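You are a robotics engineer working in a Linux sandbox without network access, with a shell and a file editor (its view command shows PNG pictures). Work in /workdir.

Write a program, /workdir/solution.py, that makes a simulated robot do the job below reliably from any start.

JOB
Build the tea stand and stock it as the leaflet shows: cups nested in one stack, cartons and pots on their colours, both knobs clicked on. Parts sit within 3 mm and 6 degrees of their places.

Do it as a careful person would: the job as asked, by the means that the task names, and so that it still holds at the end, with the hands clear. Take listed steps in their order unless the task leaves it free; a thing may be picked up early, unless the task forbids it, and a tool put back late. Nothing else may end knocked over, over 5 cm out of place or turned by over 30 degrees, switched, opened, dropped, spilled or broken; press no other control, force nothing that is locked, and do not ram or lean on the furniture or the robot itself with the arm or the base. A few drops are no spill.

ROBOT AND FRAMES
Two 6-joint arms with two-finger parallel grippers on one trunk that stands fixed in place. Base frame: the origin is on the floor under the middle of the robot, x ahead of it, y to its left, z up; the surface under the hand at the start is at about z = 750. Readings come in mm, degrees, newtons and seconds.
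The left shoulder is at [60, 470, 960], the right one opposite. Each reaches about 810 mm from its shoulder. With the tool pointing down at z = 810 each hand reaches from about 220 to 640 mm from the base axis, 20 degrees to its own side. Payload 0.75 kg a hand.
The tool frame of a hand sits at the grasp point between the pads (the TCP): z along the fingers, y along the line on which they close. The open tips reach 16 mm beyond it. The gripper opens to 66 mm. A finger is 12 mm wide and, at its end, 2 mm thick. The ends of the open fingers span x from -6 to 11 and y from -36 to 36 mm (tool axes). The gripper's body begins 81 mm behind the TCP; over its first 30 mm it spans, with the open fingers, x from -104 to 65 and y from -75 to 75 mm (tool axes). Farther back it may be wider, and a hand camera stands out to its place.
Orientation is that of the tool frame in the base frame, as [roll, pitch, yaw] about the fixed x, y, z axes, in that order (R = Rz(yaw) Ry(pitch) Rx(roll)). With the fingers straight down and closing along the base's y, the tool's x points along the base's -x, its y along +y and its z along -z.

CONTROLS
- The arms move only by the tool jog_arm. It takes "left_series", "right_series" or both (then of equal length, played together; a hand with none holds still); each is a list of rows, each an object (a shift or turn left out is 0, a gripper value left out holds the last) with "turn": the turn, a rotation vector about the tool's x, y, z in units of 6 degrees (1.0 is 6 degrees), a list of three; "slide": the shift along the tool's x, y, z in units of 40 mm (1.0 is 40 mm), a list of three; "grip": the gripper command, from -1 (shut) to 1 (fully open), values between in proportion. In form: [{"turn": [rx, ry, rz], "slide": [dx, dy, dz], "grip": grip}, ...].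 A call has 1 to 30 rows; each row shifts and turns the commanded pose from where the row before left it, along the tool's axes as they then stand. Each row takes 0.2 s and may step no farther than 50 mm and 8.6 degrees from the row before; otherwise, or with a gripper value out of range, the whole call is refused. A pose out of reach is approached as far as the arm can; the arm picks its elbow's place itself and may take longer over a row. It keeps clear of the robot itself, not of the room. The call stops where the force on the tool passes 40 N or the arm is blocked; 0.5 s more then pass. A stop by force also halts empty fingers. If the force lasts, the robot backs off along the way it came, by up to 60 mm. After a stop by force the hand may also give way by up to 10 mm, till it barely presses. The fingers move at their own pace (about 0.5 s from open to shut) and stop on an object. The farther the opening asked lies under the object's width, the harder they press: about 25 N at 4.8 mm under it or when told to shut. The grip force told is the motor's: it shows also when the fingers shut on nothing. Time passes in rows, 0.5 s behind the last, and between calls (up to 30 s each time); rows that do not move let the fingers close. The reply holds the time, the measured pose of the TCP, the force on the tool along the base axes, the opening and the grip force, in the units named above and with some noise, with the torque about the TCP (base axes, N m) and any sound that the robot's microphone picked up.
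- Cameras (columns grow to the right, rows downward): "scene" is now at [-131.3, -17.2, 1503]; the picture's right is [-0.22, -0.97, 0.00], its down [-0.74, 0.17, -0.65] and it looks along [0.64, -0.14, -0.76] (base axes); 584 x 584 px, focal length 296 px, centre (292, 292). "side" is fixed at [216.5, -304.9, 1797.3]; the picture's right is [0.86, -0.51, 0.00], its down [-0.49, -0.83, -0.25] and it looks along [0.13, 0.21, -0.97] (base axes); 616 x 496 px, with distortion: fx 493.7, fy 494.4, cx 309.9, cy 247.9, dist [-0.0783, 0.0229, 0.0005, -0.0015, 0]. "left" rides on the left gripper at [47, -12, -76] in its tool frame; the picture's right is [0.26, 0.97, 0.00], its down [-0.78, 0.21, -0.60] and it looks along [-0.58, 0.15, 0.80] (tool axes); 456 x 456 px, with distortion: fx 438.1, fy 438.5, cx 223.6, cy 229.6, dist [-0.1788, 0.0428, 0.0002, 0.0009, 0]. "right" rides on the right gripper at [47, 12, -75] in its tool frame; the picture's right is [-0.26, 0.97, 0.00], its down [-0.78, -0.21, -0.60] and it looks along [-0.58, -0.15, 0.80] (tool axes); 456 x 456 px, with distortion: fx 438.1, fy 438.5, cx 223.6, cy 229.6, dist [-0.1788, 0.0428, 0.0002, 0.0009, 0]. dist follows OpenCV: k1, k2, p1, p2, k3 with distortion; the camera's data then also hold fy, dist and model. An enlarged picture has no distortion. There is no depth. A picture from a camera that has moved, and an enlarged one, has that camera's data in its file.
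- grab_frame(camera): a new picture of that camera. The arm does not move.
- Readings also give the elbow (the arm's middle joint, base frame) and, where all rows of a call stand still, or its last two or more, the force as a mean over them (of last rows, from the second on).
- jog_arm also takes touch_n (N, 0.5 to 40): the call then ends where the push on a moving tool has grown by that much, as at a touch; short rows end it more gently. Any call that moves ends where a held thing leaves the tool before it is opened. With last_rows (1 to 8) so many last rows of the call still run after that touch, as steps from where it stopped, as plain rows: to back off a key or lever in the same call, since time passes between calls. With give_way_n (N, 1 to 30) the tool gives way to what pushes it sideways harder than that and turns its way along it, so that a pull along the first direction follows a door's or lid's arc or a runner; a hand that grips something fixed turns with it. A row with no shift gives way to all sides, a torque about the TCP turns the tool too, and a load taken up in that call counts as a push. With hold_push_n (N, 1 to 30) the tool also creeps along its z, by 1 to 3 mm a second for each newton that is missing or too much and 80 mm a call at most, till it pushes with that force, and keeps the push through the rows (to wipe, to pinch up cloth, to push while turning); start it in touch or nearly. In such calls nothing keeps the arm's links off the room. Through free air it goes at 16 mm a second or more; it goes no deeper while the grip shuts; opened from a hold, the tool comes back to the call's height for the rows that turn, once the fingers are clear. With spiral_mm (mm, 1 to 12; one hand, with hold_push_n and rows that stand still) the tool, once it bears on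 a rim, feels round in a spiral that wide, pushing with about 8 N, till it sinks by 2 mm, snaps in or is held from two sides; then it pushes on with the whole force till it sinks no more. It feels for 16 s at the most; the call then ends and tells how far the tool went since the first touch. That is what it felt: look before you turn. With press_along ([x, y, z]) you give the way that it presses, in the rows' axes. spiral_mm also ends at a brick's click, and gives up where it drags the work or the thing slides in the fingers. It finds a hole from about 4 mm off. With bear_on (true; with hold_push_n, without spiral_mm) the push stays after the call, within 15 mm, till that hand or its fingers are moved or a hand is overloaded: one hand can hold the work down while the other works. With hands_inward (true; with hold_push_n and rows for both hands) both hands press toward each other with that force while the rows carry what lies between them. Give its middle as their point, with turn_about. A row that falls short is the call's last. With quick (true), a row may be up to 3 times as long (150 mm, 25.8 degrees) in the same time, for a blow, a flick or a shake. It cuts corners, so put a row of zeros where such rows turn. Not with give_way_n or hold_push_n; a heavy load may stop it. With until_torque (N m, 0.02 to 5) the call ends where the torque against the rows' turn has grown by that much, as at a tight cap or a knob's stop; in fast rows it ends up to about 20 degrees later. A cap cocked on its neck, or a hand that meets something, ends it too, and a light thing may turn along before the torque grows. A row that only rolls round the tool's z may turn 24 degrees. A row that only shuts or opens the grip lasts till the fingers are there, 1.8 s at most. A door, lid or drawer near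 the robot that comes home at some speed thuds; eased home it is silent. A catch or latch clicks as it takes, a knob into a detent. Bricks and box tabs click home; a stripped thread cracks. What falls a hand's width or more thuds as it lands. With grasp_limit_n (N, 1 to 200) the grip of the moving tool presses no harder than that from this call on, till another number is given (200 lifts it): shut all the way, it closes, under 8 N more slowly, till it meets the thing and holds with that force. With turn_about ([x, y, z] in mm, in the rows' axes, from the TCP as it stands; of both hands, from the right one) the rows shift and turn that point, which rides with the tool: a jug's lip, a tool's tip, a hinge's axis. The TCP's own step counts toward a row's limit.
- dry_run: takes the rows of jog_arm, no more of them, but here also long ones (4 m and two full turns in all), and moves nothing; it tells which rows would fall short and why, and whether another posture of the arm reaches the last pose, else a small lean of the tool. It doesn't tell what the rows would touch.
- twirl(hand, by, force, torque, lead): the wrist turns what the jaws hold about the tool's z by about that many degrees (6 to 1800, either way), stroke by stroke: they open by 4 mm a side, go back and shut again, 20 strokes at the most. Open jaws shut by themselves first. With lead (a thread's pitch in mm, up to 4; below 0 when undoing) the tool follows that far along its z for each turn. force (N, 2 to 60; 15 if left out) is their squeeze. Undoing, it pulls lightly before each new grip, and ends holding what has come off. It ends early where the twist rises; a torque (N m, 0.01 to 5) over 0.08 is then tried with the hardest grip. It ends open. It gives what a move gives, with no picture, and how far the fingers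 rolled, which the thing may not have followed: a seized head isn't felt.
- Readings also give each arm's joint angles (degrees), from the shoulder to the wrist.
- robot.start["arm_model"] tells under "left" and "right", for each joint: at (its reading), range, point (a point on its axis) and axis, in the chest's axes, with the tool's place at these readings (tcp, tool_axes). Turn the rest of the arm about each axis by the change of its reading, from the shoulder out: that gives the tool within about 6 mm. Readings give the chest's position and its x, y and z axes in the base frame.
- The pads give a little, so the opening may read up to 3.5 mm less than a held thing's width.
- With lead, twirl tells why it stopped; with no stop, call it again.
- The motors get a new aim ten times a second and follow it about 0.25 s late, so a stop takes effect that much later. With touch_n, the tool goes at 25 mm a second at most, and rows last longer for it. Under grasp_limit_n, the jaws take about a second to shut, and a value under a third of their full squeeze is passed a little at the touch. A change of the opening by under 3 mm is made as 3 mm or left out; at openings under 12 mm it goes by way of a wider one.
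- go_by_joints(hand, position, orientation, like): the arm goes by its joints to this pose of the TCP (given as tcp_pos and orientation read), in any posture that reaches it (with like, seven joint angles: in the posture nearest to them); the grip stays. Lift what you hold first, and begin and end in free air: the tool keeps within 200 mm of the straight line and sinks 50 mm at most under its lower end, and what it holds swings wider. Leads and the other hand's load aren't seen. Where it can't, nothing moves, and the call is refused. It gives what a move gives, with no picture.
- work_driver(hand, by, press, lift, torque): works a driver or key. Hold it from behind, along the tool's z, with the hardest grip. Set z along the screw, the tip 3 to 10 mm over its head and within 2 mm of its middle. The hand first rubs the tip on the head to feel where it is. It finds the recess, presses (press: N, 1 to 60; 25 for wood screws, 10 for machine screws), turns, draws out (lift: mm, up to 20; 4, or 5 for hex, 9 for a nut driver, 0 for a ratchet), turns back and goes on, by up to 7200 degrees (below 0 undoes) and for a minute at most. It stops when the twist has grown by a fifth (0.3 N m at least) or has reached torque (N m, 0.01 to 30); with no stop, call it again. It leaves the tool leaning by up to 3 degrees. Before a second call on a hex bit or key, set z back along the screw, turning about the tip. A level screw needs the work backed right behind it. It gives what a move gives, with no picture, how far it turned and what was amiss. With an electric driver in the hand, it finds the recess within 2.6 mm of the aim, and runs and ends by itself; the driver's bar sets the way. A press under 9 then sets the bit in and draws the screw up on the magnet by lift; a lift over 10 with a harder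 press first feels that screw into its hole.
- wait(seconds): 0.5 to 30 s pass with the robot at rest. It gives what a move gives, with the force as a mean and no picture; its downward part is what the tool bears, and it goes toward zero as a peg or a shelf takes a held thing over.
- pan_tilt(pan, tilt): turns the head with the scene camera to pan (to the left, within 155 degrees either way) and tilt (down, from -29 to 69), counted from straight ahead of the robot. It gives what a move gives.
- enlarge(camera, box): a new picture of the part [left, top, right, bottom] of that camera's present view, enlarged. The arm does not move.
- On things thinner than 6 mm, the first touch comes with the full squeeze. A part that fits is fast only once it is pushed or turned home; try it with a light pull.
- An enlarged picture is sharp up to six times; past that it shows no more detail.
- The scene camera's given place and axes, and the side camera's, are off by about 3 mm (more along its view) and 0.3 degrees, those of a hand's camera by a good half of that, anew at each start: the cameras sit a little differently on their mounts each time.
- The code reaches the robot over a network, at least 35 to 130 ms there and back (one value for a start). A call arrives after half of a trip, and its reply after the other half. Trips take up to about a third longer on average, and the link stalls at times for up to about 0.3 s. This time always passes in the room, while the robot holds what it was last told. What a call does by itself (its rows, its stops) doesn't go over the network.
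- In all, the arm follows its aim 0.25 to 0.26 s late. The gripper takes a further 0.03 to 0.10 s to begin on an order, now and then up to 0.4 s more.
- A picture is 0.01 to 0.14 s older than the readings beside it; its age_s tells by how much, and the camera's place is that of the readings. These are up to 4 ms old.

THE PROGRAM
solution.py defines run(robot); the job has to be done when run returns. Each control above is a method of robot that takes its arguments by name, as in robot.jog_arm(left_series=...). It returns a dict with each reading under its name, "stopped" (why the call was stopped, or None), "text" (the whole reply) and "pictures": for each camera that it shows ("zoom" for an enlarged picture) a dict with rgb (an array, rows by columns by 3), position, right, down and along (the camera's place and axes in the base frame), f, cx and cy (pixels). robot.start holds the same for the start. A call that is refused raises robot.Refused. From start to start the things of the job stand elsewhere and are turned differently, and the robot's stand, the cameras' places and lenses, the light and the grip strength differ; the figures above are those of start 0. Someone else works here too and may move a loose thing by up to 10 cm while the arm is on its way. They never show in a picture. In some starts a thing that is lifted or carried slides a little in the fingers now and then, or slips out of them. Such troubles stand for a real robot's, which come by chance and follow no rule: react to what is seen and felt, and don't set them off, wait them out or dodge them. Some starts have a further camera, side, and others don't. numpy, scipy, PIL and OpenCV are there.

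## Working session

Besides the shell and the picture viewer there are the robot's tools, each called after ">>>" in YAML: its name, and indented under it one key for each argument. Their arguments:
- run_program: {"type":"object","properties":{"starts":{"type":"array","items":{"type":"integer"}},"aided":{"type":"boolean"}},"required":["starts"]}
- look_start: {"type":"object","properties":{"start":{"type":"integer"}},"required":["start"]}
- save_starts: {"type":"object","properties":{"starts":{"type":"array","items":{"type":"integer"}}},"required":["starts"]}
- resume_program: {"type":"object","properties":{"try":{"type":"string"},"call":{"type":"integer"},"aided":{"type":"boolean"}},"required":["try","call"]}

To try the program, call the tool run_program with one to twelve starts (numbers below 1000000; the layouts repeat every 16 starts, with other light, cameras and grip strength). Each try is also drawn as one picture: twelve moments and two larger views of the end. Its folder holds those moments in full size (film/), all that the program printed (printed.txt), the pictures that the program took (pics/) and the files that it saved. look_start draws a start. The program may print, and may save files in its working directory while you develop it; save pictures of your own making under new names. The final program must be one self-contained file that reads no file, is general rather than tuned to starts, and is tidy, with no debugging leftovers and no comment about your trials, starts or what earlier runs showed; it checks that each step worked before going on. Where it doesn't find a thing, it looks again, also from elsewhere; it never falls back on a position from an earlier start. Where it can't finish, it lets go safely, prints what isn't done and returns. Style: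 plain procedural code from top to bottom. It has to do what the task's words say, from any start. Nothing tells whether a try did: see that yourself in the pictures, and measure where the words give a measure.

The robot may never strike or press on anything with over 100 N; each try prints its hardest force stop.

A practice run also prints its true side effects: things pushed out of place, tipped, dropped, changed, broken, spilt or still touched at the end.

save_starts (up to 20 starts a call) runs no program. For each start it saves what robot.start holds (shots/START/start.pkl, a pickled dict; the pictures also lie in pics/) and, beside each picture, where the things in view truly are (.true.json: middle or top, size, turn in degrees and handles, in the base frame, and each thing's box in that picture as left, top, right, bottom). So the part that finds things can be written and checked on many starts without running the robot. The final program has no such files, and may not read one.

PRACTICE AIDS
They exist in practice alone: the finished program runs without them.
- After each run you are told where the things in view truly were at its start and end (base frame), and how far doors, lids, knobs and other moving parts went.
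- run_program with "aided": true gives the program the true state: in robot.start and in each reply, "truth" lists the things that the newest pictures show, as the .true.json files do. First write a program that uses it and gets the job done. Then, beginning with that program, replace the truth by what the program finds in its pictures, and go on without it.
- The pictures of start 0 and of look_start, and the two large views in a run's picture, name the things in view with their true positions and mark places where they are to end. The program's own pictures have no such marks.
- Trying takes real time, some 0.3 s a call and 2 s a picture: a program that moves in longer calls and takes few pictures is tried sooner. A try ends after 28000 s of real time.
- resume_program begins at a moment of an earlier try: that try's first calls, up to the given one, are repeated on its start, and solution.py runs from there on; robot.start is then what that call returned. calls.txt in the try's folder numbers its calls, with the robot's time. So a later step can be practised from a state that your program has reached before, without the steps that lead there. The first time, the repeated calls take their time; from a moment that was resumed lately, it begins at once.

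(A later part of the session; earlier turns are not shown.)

```bash
cd /workdir; cat src/70_handle.py
```

```text
# ---------------------------------------------------------------- fine moves
# The joints' friction is steady only while they keep turning one way. So the tool comes down to its goal without
# ever rising, and the light wrist makes up for what it strays to the side.

def views_of(arm, points):
    """Enlarged views of the points by the scene camera and the resting hand, and the view of this hand."""
    cameras = ["scene"] + ([other(arm)["name"]] if other(arm)["resting"] else [])
    views = [take(camera, points) for camera in cameras] + [take(arm["name"])]
    if base_in_doubt(views):
        find_base()
    return views


def vertical(arm, height):
    """The turns of the joints that raise or lower the tool, with what their friction first takes up."""
    tool = where(arm["tool"])
    sunk = np.clip((slack(arm) - SLACK_UP) / (SLACK_DOWN - SLACK_UP), 0, 1)
    way = np.clip(joints_toward(arm, shifted(tool, np.sign(height) * UP)) / 0.04, -1, 1)
    backlash = sunk if height > 0 else max(0.8 - sunk, 0)
    return joints_toward(arm, shifted(tool, height * UP)) + backlash * FRICTION * way


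def leverage(arm, point):
    """How far a point of the tool moves, in world axes, for a degree of each joint."""
    gear = arm["flange"]["gear"]
    return where(arm["tool"])[:3, :3] @ (gear[:3] + np.radians(np.cross(gear[3:].T, point)).T)


def sideways(arm, point, shift, yaw):
    """The turns of the joints, those of the wrist above all, that shift a point of the tool and turn it about the vertical."""
    tool, gear = where(arm["tool"]), arm["flange"]["gear"]
    fine = shift * min(1, 2.5 / max(norm(shift), 1e-6))
    J = np.vstack([leverage(arm, point), tool[2, :3] @ gear[3:]])
    return AGILITY * (J.T @ np.linalg.solve(J * AGILITY @ J.T, np.r_[fine, yaw])) + joints_toward(arm, shifted(tool, shift - fine))


def align(arm, goal, tolerance):
    """Turns the tool as in the goal and brings it over the goal, at its present height."""
    for _ in range(4):
        tool = where(arm["tool"])
        over = shifted(goal, (tool[2, 3] - goal[2, 3]) * UP)
        miss = difference(tool, over)
        if norm(miss[3:]) < tolerance and norm(miss[:3]) < 2.5:
            break
        turn_joints(arm, joints_toward(arm, over))


def descend(arm, point, goal, least=3.0, most=30.0, press=5.0, leeway=0.0, exact=np.inf):
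    """Lowers the tool in ever smaller steps till a point of it is as in the goal pose, and as exactly as asked.

    Returns False where it comes to bear on something."""
    last, waits = None, 0
    for _ in range(45):
        tool = where(arm["tool"])
        error = apply(goal, point) - apply(tool, point)
        aside = error * (1, 1, 0) * max(0, 1 - leeway / max(norm(error[:2]), 1e-6))
        down = error[2] < -0.6
        if not down and norm(aside) < exact + 0.06 * waits:
            return True
        waits += not down
        yaw = turn_vector(goal[:3, :3] @ tool[:3, :3].T)[2]
        drop = max(error[2], min(-least, 0.45 * error[2]), -most) if down else 0
        shift = (0.55 if drop < -5 else 0.75) * aside + (0 if last is None else 0.2 * (aside - last))
        by = sideways(arm, point, shift, 0.5 * np.sign(yaw) * max(abs(yaw) - 0.08 - leeway / 2, 0))
        last = aside
        if turn_joints(arm, by + (vertical(arm, min(drop, -1.3)) if down else 0)) or push(arm) > press:
            return False
    return False


def rub(arm, point, goal):
    """Slides a point of the tool that bears lightly on a rim to and fro across its goal. Returns whether it sinks in."""
    top, aim = apply(where(arm["tool"]), point)[2], arm["aim"]
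    for _ in range(6):
        tool = where(arm["tool"])
        toward = unit((apply(goal, point) - apply(tool, point)) * (1, 1, 0))
        yaw = turn_vector(goal[:3, :3] @ tool[:3, :3].T)[2]
        ease = joints_toward(arm, shifted(tool, 0.5 * (push(arm) - 2.5) * UP))
        if turn_joints(arm, sideways(arm, point, 1.1 * toward, 0.5 * yaw) + ease):
            break
        if apply(where(arm["tool"]), point)[2] < top - 2:
            return True
    jog(arm, [aim])
    return False


def rise(arm, height):
    """Lifts the tool straight up by about that much, or as far as the arm reaches."""
    top = where(arm["tool"])[2, 3] + height
    for _ in range(4):
        lack = top - where(arm["tool"])[2, 3]
        if lack < 3:
            break
        by = joints_toward(arm, tool_at(arm, raised(arm, arm["q"], lack + max(push(arm), 0)))) + vertical(arm, 0.01)
        turn_joints(arm, by, 10)


def relax(arm):
    """Takes the push out of the arm, so that the hand does not sink."""
    if push(arm) > 1.3:
        turn_joints(arm, joints_toward(arm, shifted(where(arm["tool"]), (0.85 * push(arm) + 1.5) * UP)))


# ---------------------------------------------------------------- taking hold and letting go

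def holds(arm):
    return arm["held"] is not None and arm["opening"] > max(0.3 * arm["grasp"]["width"], arm["grasp"]["width"] - 8)


def attach(arm, thing, grasp):
    """Lets a thing ride with the hand that has shut on it, squared up between the pads."""
    T = inverse(where(arm["tool"])) @ where(thing)
    pad = apply(inverse(T), PAD)
    if not thing["shape"]["round"]:
        R = turn(np.degrees(np.cross(T[:3, :3] @ grasp["T"][:3, 1], (0, 1, 0)))) @ T[:3, :3]
        T = pose(PAD - R @ pad, R)
    T[1, 3] -= apply(T, apply(grasp["T"], PAD))[1]
    rolled = abs(grasp["roll"] * T[:3, 0])
    put(arm["grip"], where(arm["tool"]), arm["tool"], np.r_[0.8, 0.25 + 0.04 * norm(rolled), 0.8, (0.5, 1.0, 0.5) + 0.3 * rolled])
    put(thing, where(arm["tool"]) @ T, arm["grip"], np.full(6, 0.05))
    arm.update(held=thing, grasp=grasp)


def let_go(arm, carrier):
    """Opens the hand and takes it up."""
    thing, grasp = arm["held"], arm["grasp"]
    relax(arm)
    put(thing, where(thing), carrier, (0.8, 0.8, 0.8, 1, 1, 0.5))
    arm["held"] = None
    set_opening(arm, grasp["release"])
    rise(arm, grasp["depth"] + 15)


def loosen_touched(thing):
    """Allows for a thing having pushed the base, and the parts on it that it touches."""
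    base, points = THINGS["base"], apply(where(thing), skin(thing["shape"]))
    loosen(base, (1.5, 1.5, 0, 0, 0, 0.5))
    for near in known_things():
        if near["on"] is base and distance_to(near["shape"], where(near), points).min() < 4:
            loosen(near, (0.5, 0.5, 0.3, 0.7, 0.2 if near["kind"] in ("wall", "rail") else 0.7, 0.1))


def look_held(arm, place=None, touched=False):
    """Looks at what the hand holds, which may have slid and turned, and at its place. Returns whether it is seen in the hand."""
    thing, grip = arm["held"], arm["grip"]
    if not holds(arm):
        return False
    loosen(grip, (0.3, 0.1, 0.3, 0.2, 0.4, 0.2))
    if touched:
        loosen(grip, (0.7, 0.3, 0.7, 0.5, 1.5, 0.3))
        loosen_touched(thing)
    views = views_of(arm, np.vstack([surroundings(thing, where(f)) for f in (place or thing, thing)]))
    down = unit(-where(arm["tool"])[2, :3] * (1, 0, 1))
    rolled = arm["grasp"]["roll"] * (inverse(where(arm["tool"])) @ where(thing))[:3, 0]
    slips = [(slide, (0, pivot, 0)) for slide in (0, 5, 10, 15, -5) for pivot in (0, -7, 7)]
    slips += [(slide, share * rolled) for slide in (0, 4) for share in (0.5, 1) if rolled.any()]
    guesses = [pose(PAD + slide * down, turn(spin)) @ pose(-PAD) @ grip["T"] for slide, spin in slips]
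    share = observe_anew(views, thing, grip, guesses, (3, 0.4, 3, 1.5, 4, 0.7))
    if place:
        follow(place)
    return holds(arm) and share >= SEEN


def still_there(arm, thing):
    """Looks at a thing that is to be taken. Returns whether it and all near it stand about where they were believed to."""
    views = views_of(arm, surroundings(thing, where(thing)))
    groups = observe(views)
    share = agreement(groups, thing)[0]
    thing["known"] = share > 0.4
    moved = forget_moved(groups)
    if thing["kind"] == "rail" and thing["on"] is THINGS["tray"] and share < 0.8 and find_ends(thing, views) > 8:
        return False
    return thing["known"] and not moved


def pick(arm, thing, plan):
    """Takes a thing from where it stands. Returns whether it is seen in the hand."""
    grasp = plan["grasp"]
    put(thing, plan["start"], thing["on"], (1.2, 1.2, 0.3, 0.3, 0.3, 0.1 if thing["shape"]["round"] else 1.2))
    arm["resting"] = False
    set_opening(arm, grasp["opening"])
    if not travel(arm, shifted(where(thing) @ grasp["T"], (grasp["depth"] + HOVER) * UP)):
        return False
    for height in (grasp["depth"] + 4, 0):
        if not still_there(arm, thing):
            rise(arm, 50)
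            return False
        if height:
            align(arm, where(thing) @ grasp["T"], 1.0)
        if not descend(arm, PAD, shifted(where(thing) @ grasp["T"], height * UP), least=3 if height else 2, exact=1.0):
            rise(arm, grasp["depth"] + HOVER)
            return False
    set_opening(arm, 0)
    attach(arm, thing, grasp)
    if arm["opening"] > grasp["widest"]:
        let_go(arm, plan["carrier"])
        return False
    rise(arm, 40)
    if thing["kind"] == "cup":
        loosen(arm["grip"], (1, 0.5, 1, 2, 1, 2))
    return look_held(arm)


# ---------------------------------------------------------------- putting things in their places
# A place is a frame with "gates": the heights above it at which the thing has to be exactly over it.

def hand_pose(arm, T):
    """The pose of the tool that brings what it holds to T."""
    return T @ inverse(where(arm["held"])) @ where(arm["tool"])


def foot_of(arm):
    """The foot of what the hand holds, in the tool's axes."""
    return (inverse(where(arm["tool"])) @ where(arm["held"]))[:3, 3]


def lower_held(arm, place, offset, **options):
    """Lowers the foot of what the hand holds to a point in the axes of its place."""
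    return descend(arm, foot_of(arm), hand_pose(arm, where(place) @ pose(offset)), **options)


def height_in(thing, place):
    return where(thing)[2, 3] - where(place)[2, 3]


def follow(place):
    """Moves a place over the tops of the parts that carry it."""
    things = [below["thing"] for below in place["below"]]
    tops = [apply(inverse(where(place["on"])) @ where(thing), thing["shape"]["height"] * UP) for thing in things]
    if tops:
        x, y, z = np.mean(tops, axis=0)
        place["T"] = pose((x, y, z - CUP_SINK if place["kind"] == "cup" else place["T"][2, 3]), place["T"][:3, :3])
    if len(tops) == 2:
        x, y, _ = (tops[1] - tops[0]) @ place["T"][:3, :3]
        place["T"] = place["T"] @ flat(0, 0, 0, np.degrees(np.arctan(y / x)))


def lodged(thing, place):
    """Whether all of a thing's foot is so far down in its place that it stays there when it is let go."""
    corners = thing["shape"]["corners"]
    foot = apply(inverse(where(place)) @ where(thing), corners[corners[:, 2] < 0.1])
    return -5 < foot[:, 2].max() < place["lodge"] and norm(foot[:, :2].mean(0)) < place["lodge"]


def enter(arm, place, aside):
    """Lowers what the hand holds through the gates of its place till it is down or bears on something."""
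    thing = arm["held"]
    for number, gate in enumerate(place["gates"]):
        leeway = 0.4 * number
        if height_in(thing, place) > gate + 15:
            if not lower_held(arm, place, (*aside, gate + 9), leeway=leeway) or not look_held(arm, place):
                return
        if height_in(thing, place) > gate - 4:
            lower_held(arm, place, (*aside, gate + 2.5), least=1.5, press=3, leeway=leeway, exact=0.6)
            if lower_held(arm, place, (*aside, gate - 4.5), least=1.5, most=2.5, press=2.5, leeway=leeway):
                continue
            if height_in(thing, place) >= gate + 2 or not rub(arm, foot_of(arm), hand_pose(arm, where(place) @ pose((*aside, 0)))):
                return
    if place["kind"] == "cup" and place["below"]:
        lower_held(arm, place, (0, 0, CUP_DROP), least=2, most=12, press=2.5, exact=0.8)
    else:
        lower_held(arm, place, (0, 0, -1), least=2.5, most=6 if place["gates"] else 20, press=3.5, leeway=1.2)


def seat(arm, place):
    """Takes what the hand holds to its place. Returns whether it is seen to be down in it."""
    thing, first_gate = arm["held"], max(place["gates"], default=0)
    clear = max(entry_height(thing, where(place), relief()) - 10, first_gate)
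    if not travel(arm, hand_pose(arm, shifted(where(place), (clear + HOVER) * UP))) or not look_held(arm, place):
        return False
    for aside in PECKS:
        if height_in(thing, place) > clear + 12:
            align(arm, hand_pose(arm, where(place)), 0.5)
            if clear > first_gate + 10:
                lower_held(arm, place, (0, 0, clear + 3), exact=1.0)
        enter(arm, place, aside)
        relax(arm)
        if not look_held(arm, place, True):
            return False
        if lodged(thing, place):
            return True
        height, turned = height_in(thing, place), norm(difference(where(place), where(thing))[3:5])
        if place["kind"] in PLATES and height < first_gate - 6:
            continue        # drawn up out of their slots, it would take the walls along
        if place["kind"] == "wall" and height < first_gate - 1.5 and rub(arm, foot_of(arm), hand_pose(arm, where(place))):
            continue
        gate = min([gate for gate in place["gates"] if gate > height - 5], default=height)
        loosen_touched(thing)
        rise(arm, (gate + 9 if turned < 2 else clear + HOVER) - height)
        if not look_held(arm, place):
            return False
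        if turned > 2 and np.isinf(strain(arm, joints_for(arm, hand_pose(arm, shifted(where(place), clear * UP))))):
            return False
    return False


def new_snap():
    return STATE["snaps"] > sum(thing["snapped"] for thing in THINGS.values())


def tamp(arm, thing):
    """Pushes a knob that has just been let go down with the fingertips, ever harder, till it snaps on."""
    set_opening(arm, 0)
    observe(views_of(arm, surroundings(thing, where(thing))))
    tool, points = where(arm["tool"]), finger_points(arm["opening"])
    heights = apply(tool, points)[:, 2]
    tip = np.mean(points[heights < heights.min() + 1.5], axis=0) * (1, 0, 1)
    on_top = shifted(tool, apply(where(thing), thing["shape"]["height"] * UP) - apply(tool, tip))
    if descend(arm, tip, shifted(on_top, 6 * UP), exact=1.0):
        descend(arm, tip, shifted(on_top, -15 * UP), least=2, most=2.5, press=3, leeway=0.5)
        more, aim = -1.5 * np.degrees(np.degrees(leverage(arm, tip)[2] / 1000) / STIFFNESS), arm["aim"]
        for _ in range(7):
            if new_snap() or arm["force"] > 28 or turn_joints(arm, more):
                break
        jog(arm, [aim])
    loosen_touched(thing)
    rise(arm, 25)
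```

```bash
cd /workdir; cat src/60_plan.py
```

```text
# ---------------------------------------------------------------- grasps
# A spot is where the middle of the pads lies on a thing: x, y, z, the turn and the roll of the line on which the
# fingers close, the width that they meet, and how little that hold is liked.

def spots_of(kind):
    if kind == "wall":
        return [(x, 0, 42, 0, 0, 6, (x / 70) ** 2) for x in (0, -22, 22, -68, 68, -95, 95, -115, 115)]
    if kind == "divider":
        return [(x, 0, z, 0, 0, 6, (x / 70) ** 2 + cost)
                for x in (0, -16, 16, -32, 32, -45, 45) for z, cost in ((50, 0), (57, 0.5))]
    if kind == "panel":
        places = ((0, 118), (12, 116), (23, 98), (34, 78), (44, 58))
        return [(side * x, 0, z, 0, 0, 6, (x / 70) ** 2) for x, z in places for side in (1, -1) if x or side > 0]
    if kind == "rail":
        rolls = ((0, 10.5, 0), (-11, 8, 0.4), (11, 8, 0.4), (-22, 7, 1), (22, 7, 1), (-30, 7, 1.8), (30, 7, 1.8))
        return [(side * x, 0, z, 0, roll, 24 + abs(roll) / 15, (x / 45) ** 2 + cost) for roll, z, cost in rolls
                for x in (0, 20, 40, 55, 70, 110, 125, 140) for side in (1, -1) if x or side > 0]
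    if kind in CARTONS:
        spots = [(0, y, z, 90, 0, 56, abs(y) / 15 + cost) for y in (0, -4, 4) for z, cost in ((63, 0), (69, 0.3), (73, 1))]
        return spots + [(x, 0, 63, 0, 0, 22, (x / 30) ** 2) for x in (0, -14, 14)]
    if kind in POTS:
        return [(0, 0, 56, 0, 0, 34, 0), (0, 0, 63, 0, 0, 34, 0.4)]
    if kind == "cup":       # pinched by its wall, so that it stays round
        return [(0, side * 29, 58.5, 0, -side * 6.8, 2, 0) for side in (1, -1)]
    return [(0, 0, z, 0, 0, 20, cost) for z, cost in ((13, 0), (15, 0.6), (18, 2.5))]


def grasps_of(kind):
    """All poses of the tool, in a thing's axes, that take it with the palm clear of it."""
    body = SHAPES[kind]
    if "grasps" not in body:
        body["grasps"] = []
        palms = np.vstack([skin(arm["palm"]["shape"])[::3] for arm in ARMS.values()])
        for (x, y, z, yaw, roll, width, cost), lean in itertools.product(spots_of(kind), np.arange(-67.5, 68, 7.5)):
            T = flat(x, y, z, yaw) @ pose(rotation=turn((roll, 0, 0)) @ turn((0, lean + 180, 0))) @ pose(-PAD)
            if distance_to(body, np.eye(4), apply(T, palms)).min() > 8:
                depth = body["high"][2] - apply(T, finger_points(width))[:, 2].min()
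                if kind == "cup":
                    sizes = dict(opening=20, release=18, widest=6.5, cost=cost + (lean / 40) ** 2 + max(abs(lean) - 45, 0) / 10)
                else:
                    sizes = dict(opening=min(width + (12 if roll else 18), 66), release=min(width + 10, 66), widest=width + 1.2,
                                 cost=cost + (lean / 77.5) ** 2)
                body["grasps"].append(dict(sizes, T=T, roll=roll, width=width, depth=depth))
    return body["grasps"]


def twins(thing, T):
    """The poses in which a thing looks the same as in T."""
    return np.array([T @ flat(0, 0, 0, yaw) for yaw in range(0, 360, CUP_FACET if thing["shape"]["round"] else 180)])


# ---------------------------------------------------------------- choosing arms and grasps
# A site is one end of a transfer for one arm: it knows the tool's poses for each grasp and each twin of the thing's pose.

def entry_height(thing, T, land):
    """How far above its place a thing is clear of all that stands near."""
    return 10 - min(height_over(land, apply(T, skin(thing["shape"])))[2], 0)


def site(arm, thing, T, land, grasps, taking):
    places = twins(thing, T)
    poses = places[None] @ np.array([grasp["T"] for grasp in grasps])[:, None]
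    if not taking:      # a rolled hand's lower finger meets the table before the thing does
        poses[..., 2, 3] += [[abs(grasp["roll"]) / 2] for grasp in grasps]
    above = poses.copy()
    above[..., 2, 3] += HOVER + (np.array([[grasp["depth"]] for grasp in grasps]) if taking else entry_height(thing, T, land) - 10)
    q = joints_for(arm, poses)
    bounds = strain(arm, q) + strain(arm, joints_for(arm, above)) + 0.2 * (q[..., 3] / 150) ** 2 + 0.2 * (q[..., 5] / 150) ** 2
    for failed in thing["failed"] if taking else ():
        bounds += 1.5 * np.exp(5 * (np.einsum("gtij,ij->gt", poses[..., :3, :3], failed) - 3))
    return dict(arm=arm, land=land, grasps=grasps, places=places, poses=poses, q=q, bounds=bounds, taking=taking, rated={})


def rate(end, index):
    """The cost of a grasp at a site, with the room that it leaves, and the twin pose for which that holds."""
    if index not in end["rated"]:
        grasp, best = end["grasps"][index], (np.inf, None)
        widest = grasp["opening"] if end["taking"] else grasp["release"]
        fingers = np.vstack([finger_points(opening) for opening in np.linspace(grasp["width"], widest, 3)])
        for twin in np.argsort(end["bounds"][index]):
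            if end["bounds"][index, twin] >= best[0]:
                break
            finger_room = room(end["land"], apply(end["poses"][index, twin], fingers))
            arm_room = room(end["land"], arm_points(end["arm"], end["q"][index, twin])) if finger_room > 1 else 0
            if arm_room > 4:
                cost = end["bounds"][index, twin] + 3 / finger_room + 12 / arm_room - 15 / MARGINS[-1]
                best = min(best, (cost, end["places"][twin]), key=lambda item: item[0])
        end["rated"][index] = best
    return end["rated"][index]


def best_grasps(ends, count=1, limit=np.inf):
    """The best grasps that serve at all these sites, as (cost, index) pairs."""
    grasps = ends[0]["grasps"]
    bounds = np.array([grasp["cost"] for grasp in grasps]) + sum(end["bounds"].min(1) for end in ends)
    found = []
    for index in np.argsort(bounds):
        if bounds[index] >= (found[-1][0] if len(found) == count else limit):
            break
        cost = grasps[index]["cost"]
        for end in ends:
            cost = cost + rate(end, index)[0] if cost < limit else np.inf
        if cost < limit:
            found = sorted(found + [(cost, index)])[:count]
    return found


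def transfer(cost, source, target, index):
    return dict(cost=cost, arm=source["arm"], grasp=source["grasps"][index],
                start=rate(source, index)[1], end=rate(target, index)[1])


def free_places(thing, land):
    """Poses on the tray or the table in which a thing would stand well apart from all others."""
    tray, places = where(THINGS["tray"]), []
    if thing["kind"] in PLATES:
        holders = [tray @ flat(x, y, 0) for x in (-110, 110) for y in (-145.7, -92.8)]
        return [T for T in holders if height_over(land, apply(T, skin(thing["shape"])))[2] > -10.5]
    foot = skin(thing["shape"])[skin(thing["shape"])[:, 2] < 12]
    yaws = [0] if thing["shape"]["round"] else range(0, 180, 30)
    for x, y, yaw in itertools.product(range(-540, 541, 45), range(-160, 121, 40), yaws):
        local = flat(x, y, ground(x, y), yaw)
        points = apply(local, foot)
        if abs(points[:, 0]).max() < 600 and points[:, 1].min() > -205 and height_over(land, apply(tray, points))[-1] > -1:
            places.append(tray @ local)
    return places


def plan_relay(thing, sources, targets, land):
    """The first of two transfers, by way of a free place, or None."""
    firsts, seconds = ([(end, best_grasps([end], 14)) for end in ends] for ends in (sources, targets))
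    found = []
    for T in free_places(thing, land):
        halves = [[(end, [index for _, index in good], np.array([cost for cost, _ in good]),
                    site(end["arm"], thing, T, land, [end["grasps"][index] for _, index in good], not end["taking"]))
                   for end, good in ends if good] for ends in (firsts, seconds)]
        if all(halves):
            found.append((sum(min((costs + stop["bounds"].min(1)).min() for _, _, costs, stop in half) for half in halves), halves))
    best = dict(cost=np.inf)
    for bound, halves in sorted(found, key=lambda item: item[0])[:40]:
        if bound < best["cost"]:
            first, second = (min(((cost + rate(stop, k)[0], end, indices[k], rate(stop, k)[1]) for end, indices, costs, stop in half
                                  for k, cost in enumerate(costs)), key=lambda item: item[0]) for half in halves)
            if first[0] + second[0] < best["cost"]:
                _, end, index, place = first
                best = dict(cost=first[0] + second[0], arm=end["arm"], grasp=end["grasps"][index],
                            start=rate(end, index)[1], end=place)
    return best if "arm" in best else None


def sites_for(thing, goal, slim=False):
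    """The relief without a thing, both arms' sites where it stands, and their sites at its goal."""
    land, grasps = relief(thing, slim), grasps_of(thing["kind"])
    return land, *([site(arm, thing, T, land, grasps, T is not goal) for arm in ARMS.values()] for T in (where(thing), goal))


def plan_direct(sources, targets):
    found = [transfer(cost, *ends, index) for ends in zip(sources, targets) for cost, index in best_grasps(ends)]
    return min(found, key=lambda plan: plan["cost"], default=None)
```

```bash
cd /workdir; cat src/80_job.py; cat src/00_head.py
```

```text
# ---------------------------------------------------------------- the job

def tray_point(arm, point):
    """A point in the tray's axes, with x counted toward this arm's side."""
    return apply(where(THINGS["tray"]), np.multiply(point, (-arm["side"], 1, 1)))


def go_and_see(arm, eye, target):
    T = viewpoint(arm, eye, target)
    arm["resting"] = False
    if T is None or not travel(arm, T):
        return []
    view = take(arm["name"])
    return [frozen(view)] if observe([view]) else []


def rest(arm):
    """Takes a hand aside, to where its camera sees the stand."""
    if not arm["resting"]:
        set_opening(arm, 66)
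        go_and_see(arm, tray_point(arm, (470, -150, 330)), apply(where(THINGS["base"]), (0, 0, 50)))
        arm["resting"] = True


def search_table():
    """Looks from all sides for the loose things that are not known."""
    views = []
    find_base()
    for arm in ARMS.values():
        rest(other(arm))
        for eye, target in SURVEY_LOOKS:
            views += go_and_see(arm, tray_point(arm, eye), tray_point(arm, target))
        rest(arm)
    if not THINGS["leaflet"]["known"]:
        find_leaflet()
    scene = table_views()
    forget_moved(observe(scene))
    views += [frozen(view) for view in scene]
    for thing in missing_parts():
        if thing["T"][:3, 3].any():
            find_again(thing, views)
    for view in views:
        explain(view)
    for kinds in 2 * (("wall",) + PLATES, ("cup",), CARTONS, POTS, ("knob",), ("rail",)):
        for thing in missing_parts():
            if thing["kind"] in kinds:
                find(thing, views)


def survey():
    """Finds all parts, and the errors of both arms. Returns whether the kit was found."""
    for arm in ARMS.values():
        travel(arm, tool_pose((300, arm["side"] * 520, 1080), -UP, (-1, 0, 0)))
    if not find_kit():
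        return False
    for arm in ARMS.values():
        for eye, target in SURVEY_LOOKS:
            T = viewpoint(arm, tray_point(arm, eye), tray_point(arm, target))
            if T is not None and travel(arm, T) and calibrate(arm) > 0.6:
                break
        else:
            return False
        rest(arm)
    search_table()
    return True


def set_up(robot):
    start = robot.start
    STATE.update(robot=robot, wide=start["pictures"])
    STATE["scene"] = frame(np.eye(4), frame(stated_pose(start["pictures"]["scene"])), (3, 3, 5, 0.3, 0.3, 0.3))
    for hand in ("left", "right"):
        set_up_arm(start, hand)
    note_reply(start)
    set_up_things()


def list_places():
    """The places on the stand, in the order in which they are filled."""
    base, places = THINGS["base"], []
    way, floor = np.sign(base["T"][0, 0]), DECK - RECESS_DEPTH

    def add(kind, T, gates, lodge=4.5, below=()):
        places.append(frame(T, base, kind=kind, nominal=T, gates=gates, lodge=lodge, below=below, thing=None))

    for side in (way, -way):
        add("wall", flat(0, side * WALL_Y, DECK - GROOVE_DEPTH), (GROOVE_DEPTH,))
    for side in (-way, way):
        add("divider", flat(side * DIVIDER_X, 0, DECK, 90), (48, 23.5), 15)
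    for colour in CARTONS[::int(way)] + POTS[::int(way)]:
        add(colour, flat(POCKET_X[colour], 0, floor, 90), (RECESS_DEPTH,))
    add("cup", flat(CUP_X, 0, floor), (RECESS_DEPTH,), 6)
    for number in range(1, 5):
        add("cup", flat(CUP_X, 0, floor + number * CUP_PITCH), (), CUP_DROP + 8, places[-1:])
    for side in (-way, way):
        add("panel", flat(side * PANEL_X, 0, DECK, 90), (48, 23.5), 15)
    panels = places[-2:]
    add("rail", flat(0, 0, DECK + 135), (22,), 12, panels)
    for panel in panels[::-1]:
        add("knob", flat(panel["T"][0, 3], 0, DECK + 145), (12,), 6, [panel])
    return places


def sits(thing, place, shift=2.7, angle=4.5):
    """Whether a thing is where its place is, by default well within what the job allows."""
    misses = np.array([difference(T, where(thing)) for T in twins(thing, where(THINGS["base"]) @ place["nominal"])])
    return bool((norm(misses[:, :3], axis=1) < shift).any() and norm(misses[:, 3:5], axis=1).min() < angle
                and (thing["shape"]["round"] or abs(misses[:, 5]).min() < angle))


def stop_at(thing, T):
    """A place on the table at which a thing is set down for a while."""
    tray = THINGS["tray"]
    return frame(inverse(where(tray)) @ T, tray, kind="stop", below=(),
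                 gates=(11,) if thing["kind"] in PLATES else (), lodge=20 if thing["kind"] == "rail" else 7)


def relay(thing, land, sources, targets):
    """The plan that brings a thing to a free place from which it can be taken on to its own, or None."""
    plan = plan_relay(thing, sources, targets, land)
    penalty = 10 if thing["kind"] == "wall" else 2
    return plan and dict(plan, cost=plan["cost"] + penalty, thing=thing, place=stop_at(thing, plan["end"]))


def choose(place, slim=False):
    """The thing and the plan by which a place is best filled, or a thing is brought nearer to it."""
    things = [t for t in known_things() if t["kind"] == place["kind"] and not t["done"]]
    things = [t for t in things if t["on"] is THINGS["base"]] or things
    ends = [sites_for(thing, where(place), slim) for thing in things]
    plans = [dict(plan, thing=thing, place=place) for thing, (_, *sites) in zip(things, ends) if (plan := plan_direct(*sites))]
    good_enough = 4 if place["kind"] in CARTONS else 6
    for thing, sites in zip(things, ends):
        if all(plan["cost"] > good_enough for plan in plans) and (plan := relay(thing, *sites)):
            plans.append(plan)
    if not plans and not slim and place["kind"] in CARTONS:
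        return choose(place, True)
    return min(plans, key=lambda plan: plan["cost"], default=None)


def look_after(arm, thing, place):
    """Finds how a thing stands that has been let go at a place, and notes whether a knob was heard to snap on."""
    thing["snapped"] = thing["snapped"] or place["kind"] == "knob" and new_snap()
    put(thing, where(place), place["on"], (1, 1, 2 if place["kind"] == "cup" else 0.6, 0.8, 0.8, 1))
    loosen(THINGS["base"], (1, 1, 0, 0, 0, 0.3))
    views = views_of(arm, surroundings(thing, where(place)))
    leans = ((0, 0, 0), (6, 0, 0), (-6, 0, 0), (0, 6, 0), (0, -6, 0))
    guesses = [thing["T"] @ pose((0, 0, z), turn(lean)) for z in (2, 8) for lean in leans]
    thing["known"] = observe_anew(views, thing, thing, guesses, (4, 4, 3, 3, 3, 3)) >= SEEN or thing["snapped"]


def set_back(arm, taken_at):
    """Lowers what the hand holds to where the tool was when it took it."""
    clear = entry_height(arm["held"], taken_at @ inverse(where(arm["tool"])) @ where(arm["held"]), relief())
    travel(arm, shifted(taken_at, (clear + HOVER) * UP))
    align(arm, taken_at, 1.0)
    descend(arm, foot_of(arm), taken_at, least=2, most=15, press=3.5)


def line_up(arm, place):
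    """Turns a place so that the cup in the hand will have its facets like all others on the stand, and nest fully."""
    cup = arm["held"]
    views = views_of(arm, surroundings(cup, where(cup)))
    observe(views)
    T = pose(where(place)[:3, 3], where(place["on"])[:3, :3] @ turn((0, 0, -picture_turn(cup, views[:-1]))))
    cost, twin = rate(site(arm, cup, T, relief(), [arm["grasp"]], False), 0)
    if np.isfinite(cost):
        place["T"] = inverse(where(place["on"])) @ twin


def carry(plan):
    """Takes a thing to the end of its plan, or else back to where it was, and lets it go. Returns whether it is seen at the end."""
    arm, thing, place = plan["arm"], plan["thing"], plan["place"]
    place["T"] = inverse(where(place["on"])) @ plan["end"]
    follow(place)
    rest(other(arm))
    plan["carrier"] = thing["on"]
    origin = stop_at(thing, plan["start"]) if thing["on"] is THINGS["tray"] else place
    picked = pick(arm, thing, plan)
    if picked and place["kind"] == "cup":
        line_up(arm, place)
    if not (picked and seat(arm, place)):
        if thing["known"]:
            thing["failed"].append((plan["start"] @ plan["grasp"]["T"])[:3, :3])
        place = origin
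        if holds(arm) and not (look_held(arm) and seat(arm, place)) and holds(arm):
            set_back(arm, hand_pose(arm, where(place)))
    if not holds(arm):
        if arm["held"]:
            let_go(arm, THINGS["tray"])
            put(thing, where(place), place["on"], np.ones(6))
            thing["known"] = False
        return False
    let_go(arm, place["on"])
    look_after(arm, thing, place)
    for _ in range(3):
        if place["kind"] == "knob" and thing["known"] and lodged(thing, place) and not thing["snapped"]:
            tamp(arm, thing)
            look_after(arm, thing, place)
    return thing["known"] and place is plan["place"]


def filled(place):
    """Whether a part is seen to be in this place for good, which is then noted."""
    for thing in known_things():
        if thing["kind"] == place["kind"] and thing["on"] is THINGS["base"] and not thing["done"]:
            if thing["snapped"] if thing["kind"] == "knob" else (lodged if thing["kind"] == "cup" else sits)(thing, place):
                thing["done"], place["thing"] = True, thing
                return True
    return False


def fill(place):
    """Brings a part to its place. Returns whether it sits there."""
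    for _ in range(7):
        if missing_parts():
            search_table()
            if filled(place):
                return True
        follow(place)
        plan = choose(place)
        if plan and carry(plan) and filled(place):
            return True
    return False


def move_rail_aside(place):
    """Takes the rail from behind the base while the hands can still reach it there."""
    rail = THINGS["rail"]
    for _ in range(3):
        if missing_parts():
            search_table()
        plan = rail["known"] and relay(rail, *sites_for(rail, where(place)))
        if not plan or carry(plan):
            return


def report(places):
    """Looks afresh at the stand from both sides and from above, and prints what is not done."""
    base = THINGS["base"]
    for place in places:
        if place["thing"]:
            put(place["thing"], where(base) @ place["nominal"], base, np.ones(6))
    groups = observe([take(camera, around(where(base), (-170, 170), (-70, 70), (0, 200))) for camera in ("scene", *ARMS)])
    for place in places:
        if place["thing"] is None:
            print("Not done: the place for '%s' at %s on the base is empty." % (place["kind"], place["nominal"][:3, 3].round()))
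        elif absent(groups, place["thing"]) or not sits(place["thing"], place, 3, 6):
            print("In doubt: the %s is not seen exactly in its place." % place["thing"]["name"])


def run(robot):
    set_up(robot)
    places = []
    try:
        if survey():
            places = list_places()
            move_rail_aside(next(place for place in places if place["kind"] == "rail"))
            for place in places:
                if not fill(place):
                    break
        else:
            print("Not done: the kit was not found, and nothing was moved.")
    except (robot.Refused, np.linalg.LinAlgError) as trouble:
        print("Stopped early:", trouble)
    for arm in ARMS.values():
        if arm["held"]:
            descend(arm, foot_of(arm), shifted(where(arm["tool"]), -400 * UP), most=10, press=3)
            let_go(arm, THINGS["tray"])
    if places:
        for arm in ARMS.values():
            rest(arm)
        report(places)
"""Builds the tea stand of the leaflet and stocks it."""
import itertools

import cv2
import numpy as np
from numpy.linalg import norm
from scipy.spatial import ConvexHull

EDGE_STEP = 1.5          # mm between the points that stand for an edge
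ROUND_EDGE = 500         # edges numbered from here on are outlines of round faces
DARK = 6.0               # added to pixel values before their logarithm is taken
SHADE = 0.65             # the share of a change in brightness that is put down to light and shade
SEEN = 0.3               # the share of its edges by which a thing counts as seen
CELL = 4                 # pixels along the side of a cell in the search for things
UP = np.array([0.0, 0.0, 1.0])
SAG = 3.0                # mm that the tool hangs below its aim
TOOL_PLAY = np.array([0.35, 0.35, 0.35, 0.1, 0.1, 0.1])       # what the arm's model leaves unexplained
LOW_JOINTS = np.array([-160, -85, 19, -165, 14, -166])
HIGH_JOINTS = np.array([160, 78, 150, 165, 120, 166])
RELIEF_CORNER, RELIEF_PITCH, RELIEF_CELLS = np.array([100.0, -800.0]), 1.5, (600, 1068)
MARGINS = np.array([1.5, 4.5, 9.0, 18.0])
SAFE_HEIGHT = 25.0       # mm that the hand and its load keep above all things on their way
PAD = np.array([2.5, 0.0, 8.0])                        # the middle of the pads' ends, in the tool's axes
HOVER = 26.0             # mm above the first touch from which the hand comes down
SLACK_UP, SLACK_DOWN = -8.0, 4.5       # mm that the tool stays above its aim after rising and after sinking
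DRAG = 3.4               # N that friction adds to the upward force on a sinking tool, till that is measured
FRICTION = np.array([0, 1.0, 0.85, 0, 0.25, 0])       # degrees that a joint's aim turns back before the joint follows
AGILITY = np.array([0.002, 0.1, 0.002, 1, 1, 1])      # how readily each joint takes on a fine correction
PECKS = ((0, 0), (0, 0), (0, 0.9), (0.9, -0.5), (-0.9, -0.5), (0, -1.7), (1.5, 0.9), (-1.5, 0.9))       # mm aside, try by try
STIFFNESS = np.array([80, 80, 80, 10, 10, 10])       # N m for each radian by which a joint is off its aim
EDGE_PLAY = {"black": 0.5, "white": 0.2, "cup": 0.25, "knob": 0.2, "green": 0.2, "red": 0.2, "yellow": 0.2}     # mm; else 0.1
SURVEY_LOOKS = (((250, -120, 400), (80, 0, 20)), ((100, -260, 350), (40, -70, 20)), ((330, -60, 420), (260, -30, 0)))

STATE = {"covariance": np.zeros((0, 0)), "snaps": 0}     # also the robot, its last reply and the scene camera
FRAMES = []                                  # every pose that is estimated
ARMS = {}
THINGS = {}
```

```bash
cd /workdir; cat src/40_arm.py src/45_path.py; cat tmp/t_kn.py; cat final.sh build.sh
```

```text
# ---------------------------------------------------------------- the arms' build
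# Joint angles here: heading, lean of the upper arm, bend of the elbow, forearm roll, wrist bend, tool roll.
# The readings are off by what the frames stand, flange (the joints' zeros), tool and camera come to hold.

def set_up_arm(start, hand):
    model = start["arm_model"][hand]
    chest = pose(start["chest position"], nearest_rotation(start["chest axes"]))
    shoulder, elbow, wrist = np.array(model["point"])[[1, 3, 5]]
    tool = chest @ pose(model["tcp"], nearest_rotation(model["tool_axes"]))
    arm = dict(name=hand, side=1 if hand == "left" else -1, shoulder=pose(apply(chest, shoulder)), aim=tool, reading=tool,
               lengths=(norm(elbow - shoulder), norm(wrist - elbow), norm(model["tcp"] - wrist)), held=None, resting=False,
               drag=DRAG, level=0.0, mount=inverse(tool) @ stated_pose(start["pictures"][hand]))
    arm["stand"] = frame(arm["shoulder"], None, (5, 5, 2, 0.4, 0.4, 0.2))
    arm["flange"] = frame(np.eye(4), arm["stand"], (0.8, 0.8, 0.6, 2.2, 2.2, 2.2))
    arm["tool"] = frame(np.eye(4), arm["flange"], TOOL_PLAY)
    arm["camera"] = frame(arm["mount"], arm["tool"], (2.7, 2.7, 2.7, 0.2, 0.2, 0.2))
    arm["grip"] = frame(np.eye(4), arm["tool"], np.ones(6))
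    arm["fingers"] = [frame(np.eye(4), arm["tool"], shape=s, play=0.05) for s in FINGER_SHAPES]
    arm["palm"] = frame(np.eye(4), arm["tool"], shape=palm_shape(arm["side"]))
    arm["limbs"] = [frame(np.eye(4), arm["stand"], shape=s) for s in (UPPER_ARM, FOREARM)]
    ARMS[hand] = arm


def other(arm):
    return ARMS["right" if arm["name"] == "left" else "left"]


def links(arm, q):
    """Poses of upper arm, forearm, wrist housing, wrist and tool about the shoulder; each has its z along the link."""
    upper_length, fore_length, hand_length = arm["lengths"]
    upper = pose(rotation=turn((0, 0, q[0])) @ turn((0, q[1], 0)))
    fore = upper @ pose((0, 0, upper_length), turn((0, q[2], 0)))
    housing = fore @ pose((0, 0, fore_length), turn((0, 0, q[3])))
    wrist = housing @ pose(rotation=turn((0, q[4], 0)))
    return upper, fore, housing, wrist, wrist @ pose((0, 0, hand_length), turn((0, 0, q[5])))


def solve_joints(arm, T):
    """Joint angles, elbow up, that put the tool at poses about the shoulder, or as near as the stretched arm gets."""
    upper, fore, hand = arm["lengths"]
    x, y, z = np.moveaxis(T[..., :3, 3] - hand * T[..., :3, 2], -1, 0)
    reach, heading = np.sqrt(x * x + y * y + z * z), np.arctan2(y, x)
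    bend = np.arccos(np.clip((reach ** 2 - upper ** 2 - fore ** 2) / (2 * upper * fore), -1, 1))
    lean = np.arccos(z / reach) - np.arctan2(fore * np.sin(bend), upper + fore * np.cos(bend))
    along = np.stack([np.sin(lean + bend) * np.cos(heading), np.sin(lean + bend) * np.sin(heading), np.cos(lean + bend)], -1)
    level = np.stack([-np.sin(heading), np.cos(heading), 0 * heading], -1)
    R = np.stack([np.cross(level, along), level, along], -2) @ T[..., :3, :3]
    wrist = np.arctan2(R[..., 1, 2], R[..., 0, 2]), np.arccos(np.clip(R[..., 2, 2], -1, 1)), np.arctan2(R[..., 2, 1], -R[..., 2, 0])
    return np.degrees(np.stack([heading, lean, bend, *wrist], -1))


def joints_for(arm, T):
    return solve_joints(arm, inverse(arm["stand"]["T"]) @ T)


def tool_at(arm, q):
    return arm["stand"]["T"] @ links(arm, q)[-1]


def strain(arm, q):
    """How awkward postures are; infinite beyond the joints' ranges."""
    reading = q - arm["flange"]["total"]
    spare = np.minimum(reading - LOW_JOINTS, HIGH_JOINTS - reading)
    return np.where(spare.min(-1) < 0, np.inf, (1 - np.minimum(spare / 16, 1)) ** 2 @ (1, 1, 3, 1, 2, 1))


def note_reading(arm, reading):
    """Moves the frames of an arm to a new reading of its tool's pose."""
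    moved = difference(arm["reading"], reading)
    keep = np.exp(-norm(moved[:3]) / 250 - norm(moved[3:]) / 50 - 0.005)
    arm["tool"]["T"] = step(keep * difference(np.eye(4), arm["tool"]["T"]))
    loosen(arm["tool"], TOOL_PLAY * np.sqrt(1 - keep ** 2), keep)
    arm["reading"] = reading
    arm["q"] = solve_joints(arm, inverse(arm["shoulder"]) @ reading) + arm["flange"]["total"]
    upper, _, housing, _, tool = links(arm, arm["q"])
    gear = [100 * difference(tool, links(arm, arm["q"] + 0.01 * joint)[-1]) for joint in np.eye(6)]
    arm["flange"].update(T=tool, gear=np.transpose(gear))
    arm["limbs"][0]["T"], arm["limbs"][1]["T"] = upper, housing


def note_reply(reply):
    STATE["reply"] = reply
    for line in reply["text"].lower().splitlines():
        if line.strip().startswith("heard"):
            STATE["snaps"] += line.count("snap") + line.count("click") - line.count("pop")
    for hand, arm in ARMS.items():
        roll, pitch, yaw = reply[hand + "_orientation"]
        note_reading(arm, pose(reply[hand + "_tcp_pos"], turn((0, 0, yaw)) @ turn((0, pitch, 0)) @ turn((roll, 0, 0))))
        arm["opening"], arm["force"] = reply[hand + "_gripper_width"], reply[hand + "_contact_force"][2]
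        for finger, side in zip(arm["fingers"], (1, -1)):
            finger["T"] = pose((0, side * arm["opening"] / 2, 0))


def bodies_of(arm):
    return arm["fingers"] + [arm["palm"]] + arm["limbs"]


# ---------------------------------------------------------------- moving

def push(arm):
    """By how many newtons the tool bears on something; about as many millimetres of its aim make that push."""
    return arm["force"] - arm["drag"]


def slack(arm):
    """How far the tool is above its aim: SLACK_DOWN when it has come down freely, and less while friction holds it."""
    return arm["reading"][2, 3] - arm["aim"][2, 3] - arm["level"]


def jog(arm, aims, stride=30.0, **options):
    """Leads the commanded pose through the aims. Returns why it was stopped, or None."""
    rows, height = [], arm["reading"][2, 3]
    for A, B in zip([arm["aim"]] + aims, aims):
        shift, spin = B[:3, 3] - A[:3, 3], difference(A, B)[3:]
        count = max(1, int(np.ceil(max(norm(shift), 4.5 * norm(spin)) / stride)))
        for i in range(count):
            axes = A[:3, :3] @ turn(spin * i / count)
            rows.append({"slide": (shift @ axes / count / 40).tolist(), "turn": (spin / count / 6).tolist()})
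    arm["aim"] = aims[-1]
    for first in range(0, len(rows), 30):
        reply = STATE["robot"].jog_arm(**{arm["name"] + "_series": rows[first:first + 30]}, **options)
        note_reply(reply)
        if reply["stopped"]:
            arm["aim"] = arm["reading"]
            return reply["stopped"]
    if arm["reading"][2, 3] < height - 4 and -1.2 < push(arm) < 2.5:
        arm["level"] += 0.5 * (slack(arm) - SLACK_DOWN)
        arm["drag"] += 0.04 * push(arm)
    return None


def aim_for(arm, q):
    return arm["shoulder"] @ links(arm, q - arm["flange"]["total"])[-1]


def turn_joints(arm, by, stride=14.0):
    """Moves the aim by as much as turns the joints by these angles."""
    q = solve_joints(arm, inverse(arm["shoulder"]) @ arm["aim"])
    return jog(arm, [arm["shoulder"] @ links(arm, q + by)[-1]], stride)


def joints_toward(arm, goal):
    return joints_for(arm, goal) - joints_for(arm, where(arm["tool"]))


def set_opening(arm, opening, **options):
    rows = [{"grip": float(np.clip(opening / 33 - 1, -1, 1))}]
    note_reply(STATE["robot"].jog_arm(**{arm["name"] + "_series": rows}, **options))


# ---------------------------------------------------------------- room to move
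# A relief holds the height of all that stands on the table, once for each margin by which that is widened.

def relief(without=None, slim=False):
    """With slim, cartons count as a little shorter, so that fingers may brush along their ends."""
    heights = np.full(RELIEF_CELLS, TABLE_Z, np.float32)
    for thing in known_things():
        if thing is without or any(thing is arm["held"] for arm in ARMS.values()):
            continue
        T = where(thing)
        for solid in thing["shape"]["solids"]:
            corners = apply(T, solid["corners"] * ((0.88, 1, 1) if slim and thing["kind"] in CARTONS else 1))
            cells = (corners[:, :2] - RELIEF_CORNER) / RELIEF_PITCH
            low, high = (np.clip(np.round(c), 0, RELIEF_CELLS).astype(int) for c in (cells.min(0) - 1, cells.max(0) + 2))
            if (high <= low).any():
                continue
            inside = np.zeros(high - low, np.uint8)
            cv2.fillConvexPoly(inside, cv2.convexHull(np.round(16 * (cells - low)[:, ::-1]).astype(np.int32)), 1, shift=4)
            x, y = np.ogrid[low[0]:high[0], low[1]:high[1]]
            x, y = x * RELIEF_PITCH + RELIEF_CORNER[0] - T[0, 3], y * RELIEF_PITCH + RELIEF_CORNER[1] - T[1, 3]
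            top = np.full(inside.shape, corners[:, 2].max())
            for normal, offset in zip(solid["normals"] @ T[:3, :3].T, solid["offsets"]):
                if normal[2] > 0.3:
                    top = np.minimum(top, T[2, 3] + (offset - normal[0] * x - normal[1] * y) / normal[2])
            patch = heights[low[0]:high[0], low[1]:high[1]]
            np.maximum(patch, top * inside, out=patch, casting="unsafe")
    sizes = [2 * round(margin / RELIEF_PITCH) + 1 for margin in MARGINS]
    return np.dstack([cv2.dilate(heights, cv2.getStructuringElement(cv2.MORPH_ELLIPSE, (size, size))) for size in sizes])


def wary_relief():
    """The relief, at least as high all over as the things whose places are not known."""
    tops = [TRAY_Z + thing["shape"]["high"][2] for thing in missing_parts()]
    return np.maximum(relief(), max(tops, default=TABLE_Z))


def height_over(land, points):
    """For each margin, how far the lowest of the points is above the relief."""
    cells = np.clip(((points[:, :2] - RELIEF_CORNER) / RELIEF_PITCH + 0.5).astype(int), 0, np.subtract(RELIEF_CELLS, 1))
    return (points[:, 2:] - land[cells[:, 0], cells[:, 1]]).min(0)


def room(land, points):
    """The gap that the points keep to all things, here and on the way straight up, as far as the largest margin."""
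    return np.minimum(height_over(land, points), MARGINS).max()


def finger_points(opening):
    return np.vstack([skin(body) + (0, side * opening / 2, 0) for body, side in zip(FINGER_SHAPES, (1, -1))])


def arm_points(arm, q):
    """Points of the palm and the forearm in a posture."""
    _, _, housing, _, tool = (arm["stand"]["T"] @ link for link in links(arm, q))
    return np.vstack([apply(tool, skin(arm["palm"]["shape"], 7)), apply(housing, skin(FOREARM, 14))])


def carried_points(arm):
    """Points of the fingers and of what they hold, in the tool's axes."""
    held = arm["held"]
    load = [apply(inverse(where(arm["tool"])) @ where(held), skin(held["shape"]))] if held else []
    return np.vstack([finger_points(arm["opening"])] + load)


def raised(arm, q, height):
    """The posture with the tool that much higher, and drawn toward the shoulder if it would be out of reach."""
    T = shifted(links(arm, q)[-1], height * UP)
    upper, fore, hand = arm["lengths"]
    wrist = T[:3, 3] - hand * T[:3, 2]
    reach_squared = upper ** 2 + fore ** 2 + 2 * upper * fore * np.cos(np.radians(min(q[2], LOW_JOINTS[2] + 6)))
    T[:2, 3] -= wrist[:2] * max(0, 1 - np.sqrt(max(reach_squared - wrist[2] ** 2, 1)) / norm(wrist[:2]))
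    return solve_joints(arm, T)


def postures_between(a, b):
    count = int(np.ceil(max(abs(b - a) @ (0.5, 0.5, 0.3, 0.2, 0.2, 0.15), 1)))
    return list(np.linspace(a, b, count + 1)[1:])


def route(arm, goal, land):
    """Three legs of postures, up, across and down, that lead to the goal with the most room."""
    carried, start, found = carried_points(arm), arm["q"], []
    wanted = SAFE_HEIGHT + (10 + 0.3 * abs(apply(arm["grasp"]["T"], PAD)[0]) if arm["held"] else 0)
    for height, extra in itertools.product((0, 30, 60, 100, 150, 200), (0, 80)):
        level = max(tool_at(arm, q)[2, 3] for q in (start, goal)) + height
        first, last = (raised(arm, q, min(level - tool_at(arm, q)[2, 3], 2 * height)) for q in (start, goal))
        first, last = (q if np.isfinite(strain(arm, q)) else end for q, end in ((first, start), (last, goal)))
        middle = raised(arm, (first + last) / 2, extra)
        if not np.isfinite(strain(arm, middle)):
            middle = (first + last) / 2
        legs = [postures_between(start, first), postures_between(first, middle) + postures_between(middle, last),
                postures_between(last, goal)]
        gaps = [[height_over(land, np.vstack([arm_points(arm, q), apply(tool_at(arm, q), carried)])) for q in leg[::2]]
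                for leg in legs]
        lack = max(wanted - min(gap[-1] for gap in gaps[1]), 0) + 10 * max(-min(gap[0] for gap in gaps[0] + gaps[2]), 0)
        found.append((lack, legs))
        if lack == 0:
            break
    return min(found, key=lambda item: item[0])[1]


def travel(arm, goal):
    """Takes the tool over all things to a true pose. Returns whether it got there."""
    q, land = joints_for(arm, goal), wary_relief()
    for _ in range(3):
        for leg in route(arm, q, land):
            aims = [shifted(aim_for(arm, posture), SAG * UP) for posture in leg]
            if norm(difference(arm["aim"], aims[-1])) > 4 and jog(arm, aims[(len(aims) - 1) % 3::3], 36):
                break
        miss = difference(where(arm["tool"]), goal)
        if norm(miss[:3]) < 25 and norm(miss[3:]) < 6:
            return True
        arm["aim"] = shifted(arm["reading"], SAG * UP)
    return False


def viewpoint(arm, eye, target):
    """An easy pose of the tool that has its camera at or near the eye, looking at the target."""
    land, found = wary_relief(), []
    homeward = unit((arm["stand"]["T"][:3, 3] - eye) * (1, 1, 0))
    for pull, roll in itertools.product(range(0, 250, 40), range(0, 360, 15)):
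        position = eye + pull * homeward
        T = tool_pose(position, target - position, (0.1, 1, 0)) @ flat(0, 0, 0, roll) @ inverse(arm["camera"]["T"])
        q = joints_for(arm, T)
        found.append((strain(arm, q) + pull / 100 + (q[3] / 150) ** 2 + (q[5] / 150) ** 2, T, q))
    for cost, T, q in sorted(found, key=lambda item: item[0]):
        points = np.vstack([arm_points(arm, q), apply(T, carried_points(arm))])
        if np.isfinite(cost) and height_over(land, points)[-1] > SAFE_HEIGHT:
            return T
    return None


exec(open('/workdir/tmp/t_synth.py').read().split("if __name__=='__main__':\n    for seed")[0])
for seed in map(int,sys.argv[1:]):
    print(synth(seed)); print(' '.join(plan_all(True)))
#!/bin/bash
cd /workdir
python - <<'PY'
import glob,re
text='\n\n\n'.join(open(f).read().strip('\n') for f in sorted(glob.glob('src/[0-9]*.py')))+'\n'
text=re.sub(r'\n{4,}','\n\n\n',text)
open('solution.py','w').write(text)
PY
python - <<'PY'
import ast,re,collections
src=open('/workdir/solution.py').read(); tree=ast.parse(src)
loads=collections.Counter(n.id for n in ast.walk(tree) if isinstance(n,ast.Name) and isinstance(n.ctx,ast.Load))
tops=[n.name for n in tree.body if isinstance(n,ast.FunctionDef)]+[x.id for n in tree.body if isinstance(n,ast.Assign) for t in n.targets for x in ast.walk(t) if isinstance(x,ast.Name) and isinstance(x.ctx,ast.Store)]
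print('unused top:',[n for n in tops if not loads[n]],'dups',[n for n,c in collections.Counter(tops).items() if c>1])
import builtins
glob_names=set(tops)|set(dir(builtins))|{'np','cv2','norm','itertools','ConvexHull','name','body','radius','shading'}
for f in [n for n in tree.body if isinstance(n,ast.FunctionDef)]:
    st={x.id for x in ast.walk(f) if isinstance(x,ast.Name) and isinstance(x.ctx,ast.Store)}|{a.arg for x in ast.walk(f) if isinstance(x,ast.arguments) for a in x.args+x.kwonlyargs+[y for y in (x.vararg,x.kwarg) if y]}|{x.name for x in ast.walk(f) if isinstance(x,(ast.FunctionDef,ast.ExceptHandler)) and x is not f and x.name}
    ld={x.id for x in ast.walk(f) if isinstance(x,ast.Name) and isinstance(x.ctx,ast.Load)}
    if st-ld-{'_'}: print(f.name,'unused',st-ld-{'_'})
    if ld-st-glob_names: print(f.name,'undefined',ld-st-glob_names)
    if (ld-st)&{'name','body','radius','shading'}: print(f.name,'leak',(ld-st)&{'name','body','radius','shading'})
    if st&set(tops): print(f.name,'shadows',st&set(tops))
L=src.split('\n'); print(len(L),'lines; longest',sorted(len(l) for l in L)[-5:], sum(len(l)>130 for l in L))
PY
#!/bin/bash
# usage: build.sh experiment [run tag]
cd /workdir
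cat src/[0-9]*.py src/wrap.py src/$1.py > solution.py
if [ -n "$2" ]; then echo "RESUME=('$2','$3')" >> solution.py; grep "CHECKPOINT $3" runs/$2/log.txt; fi
python -m pyflakes solution.py 2>/dev/null | head; python -c "import ast;ast.parse(open('solution.py').read())"
```

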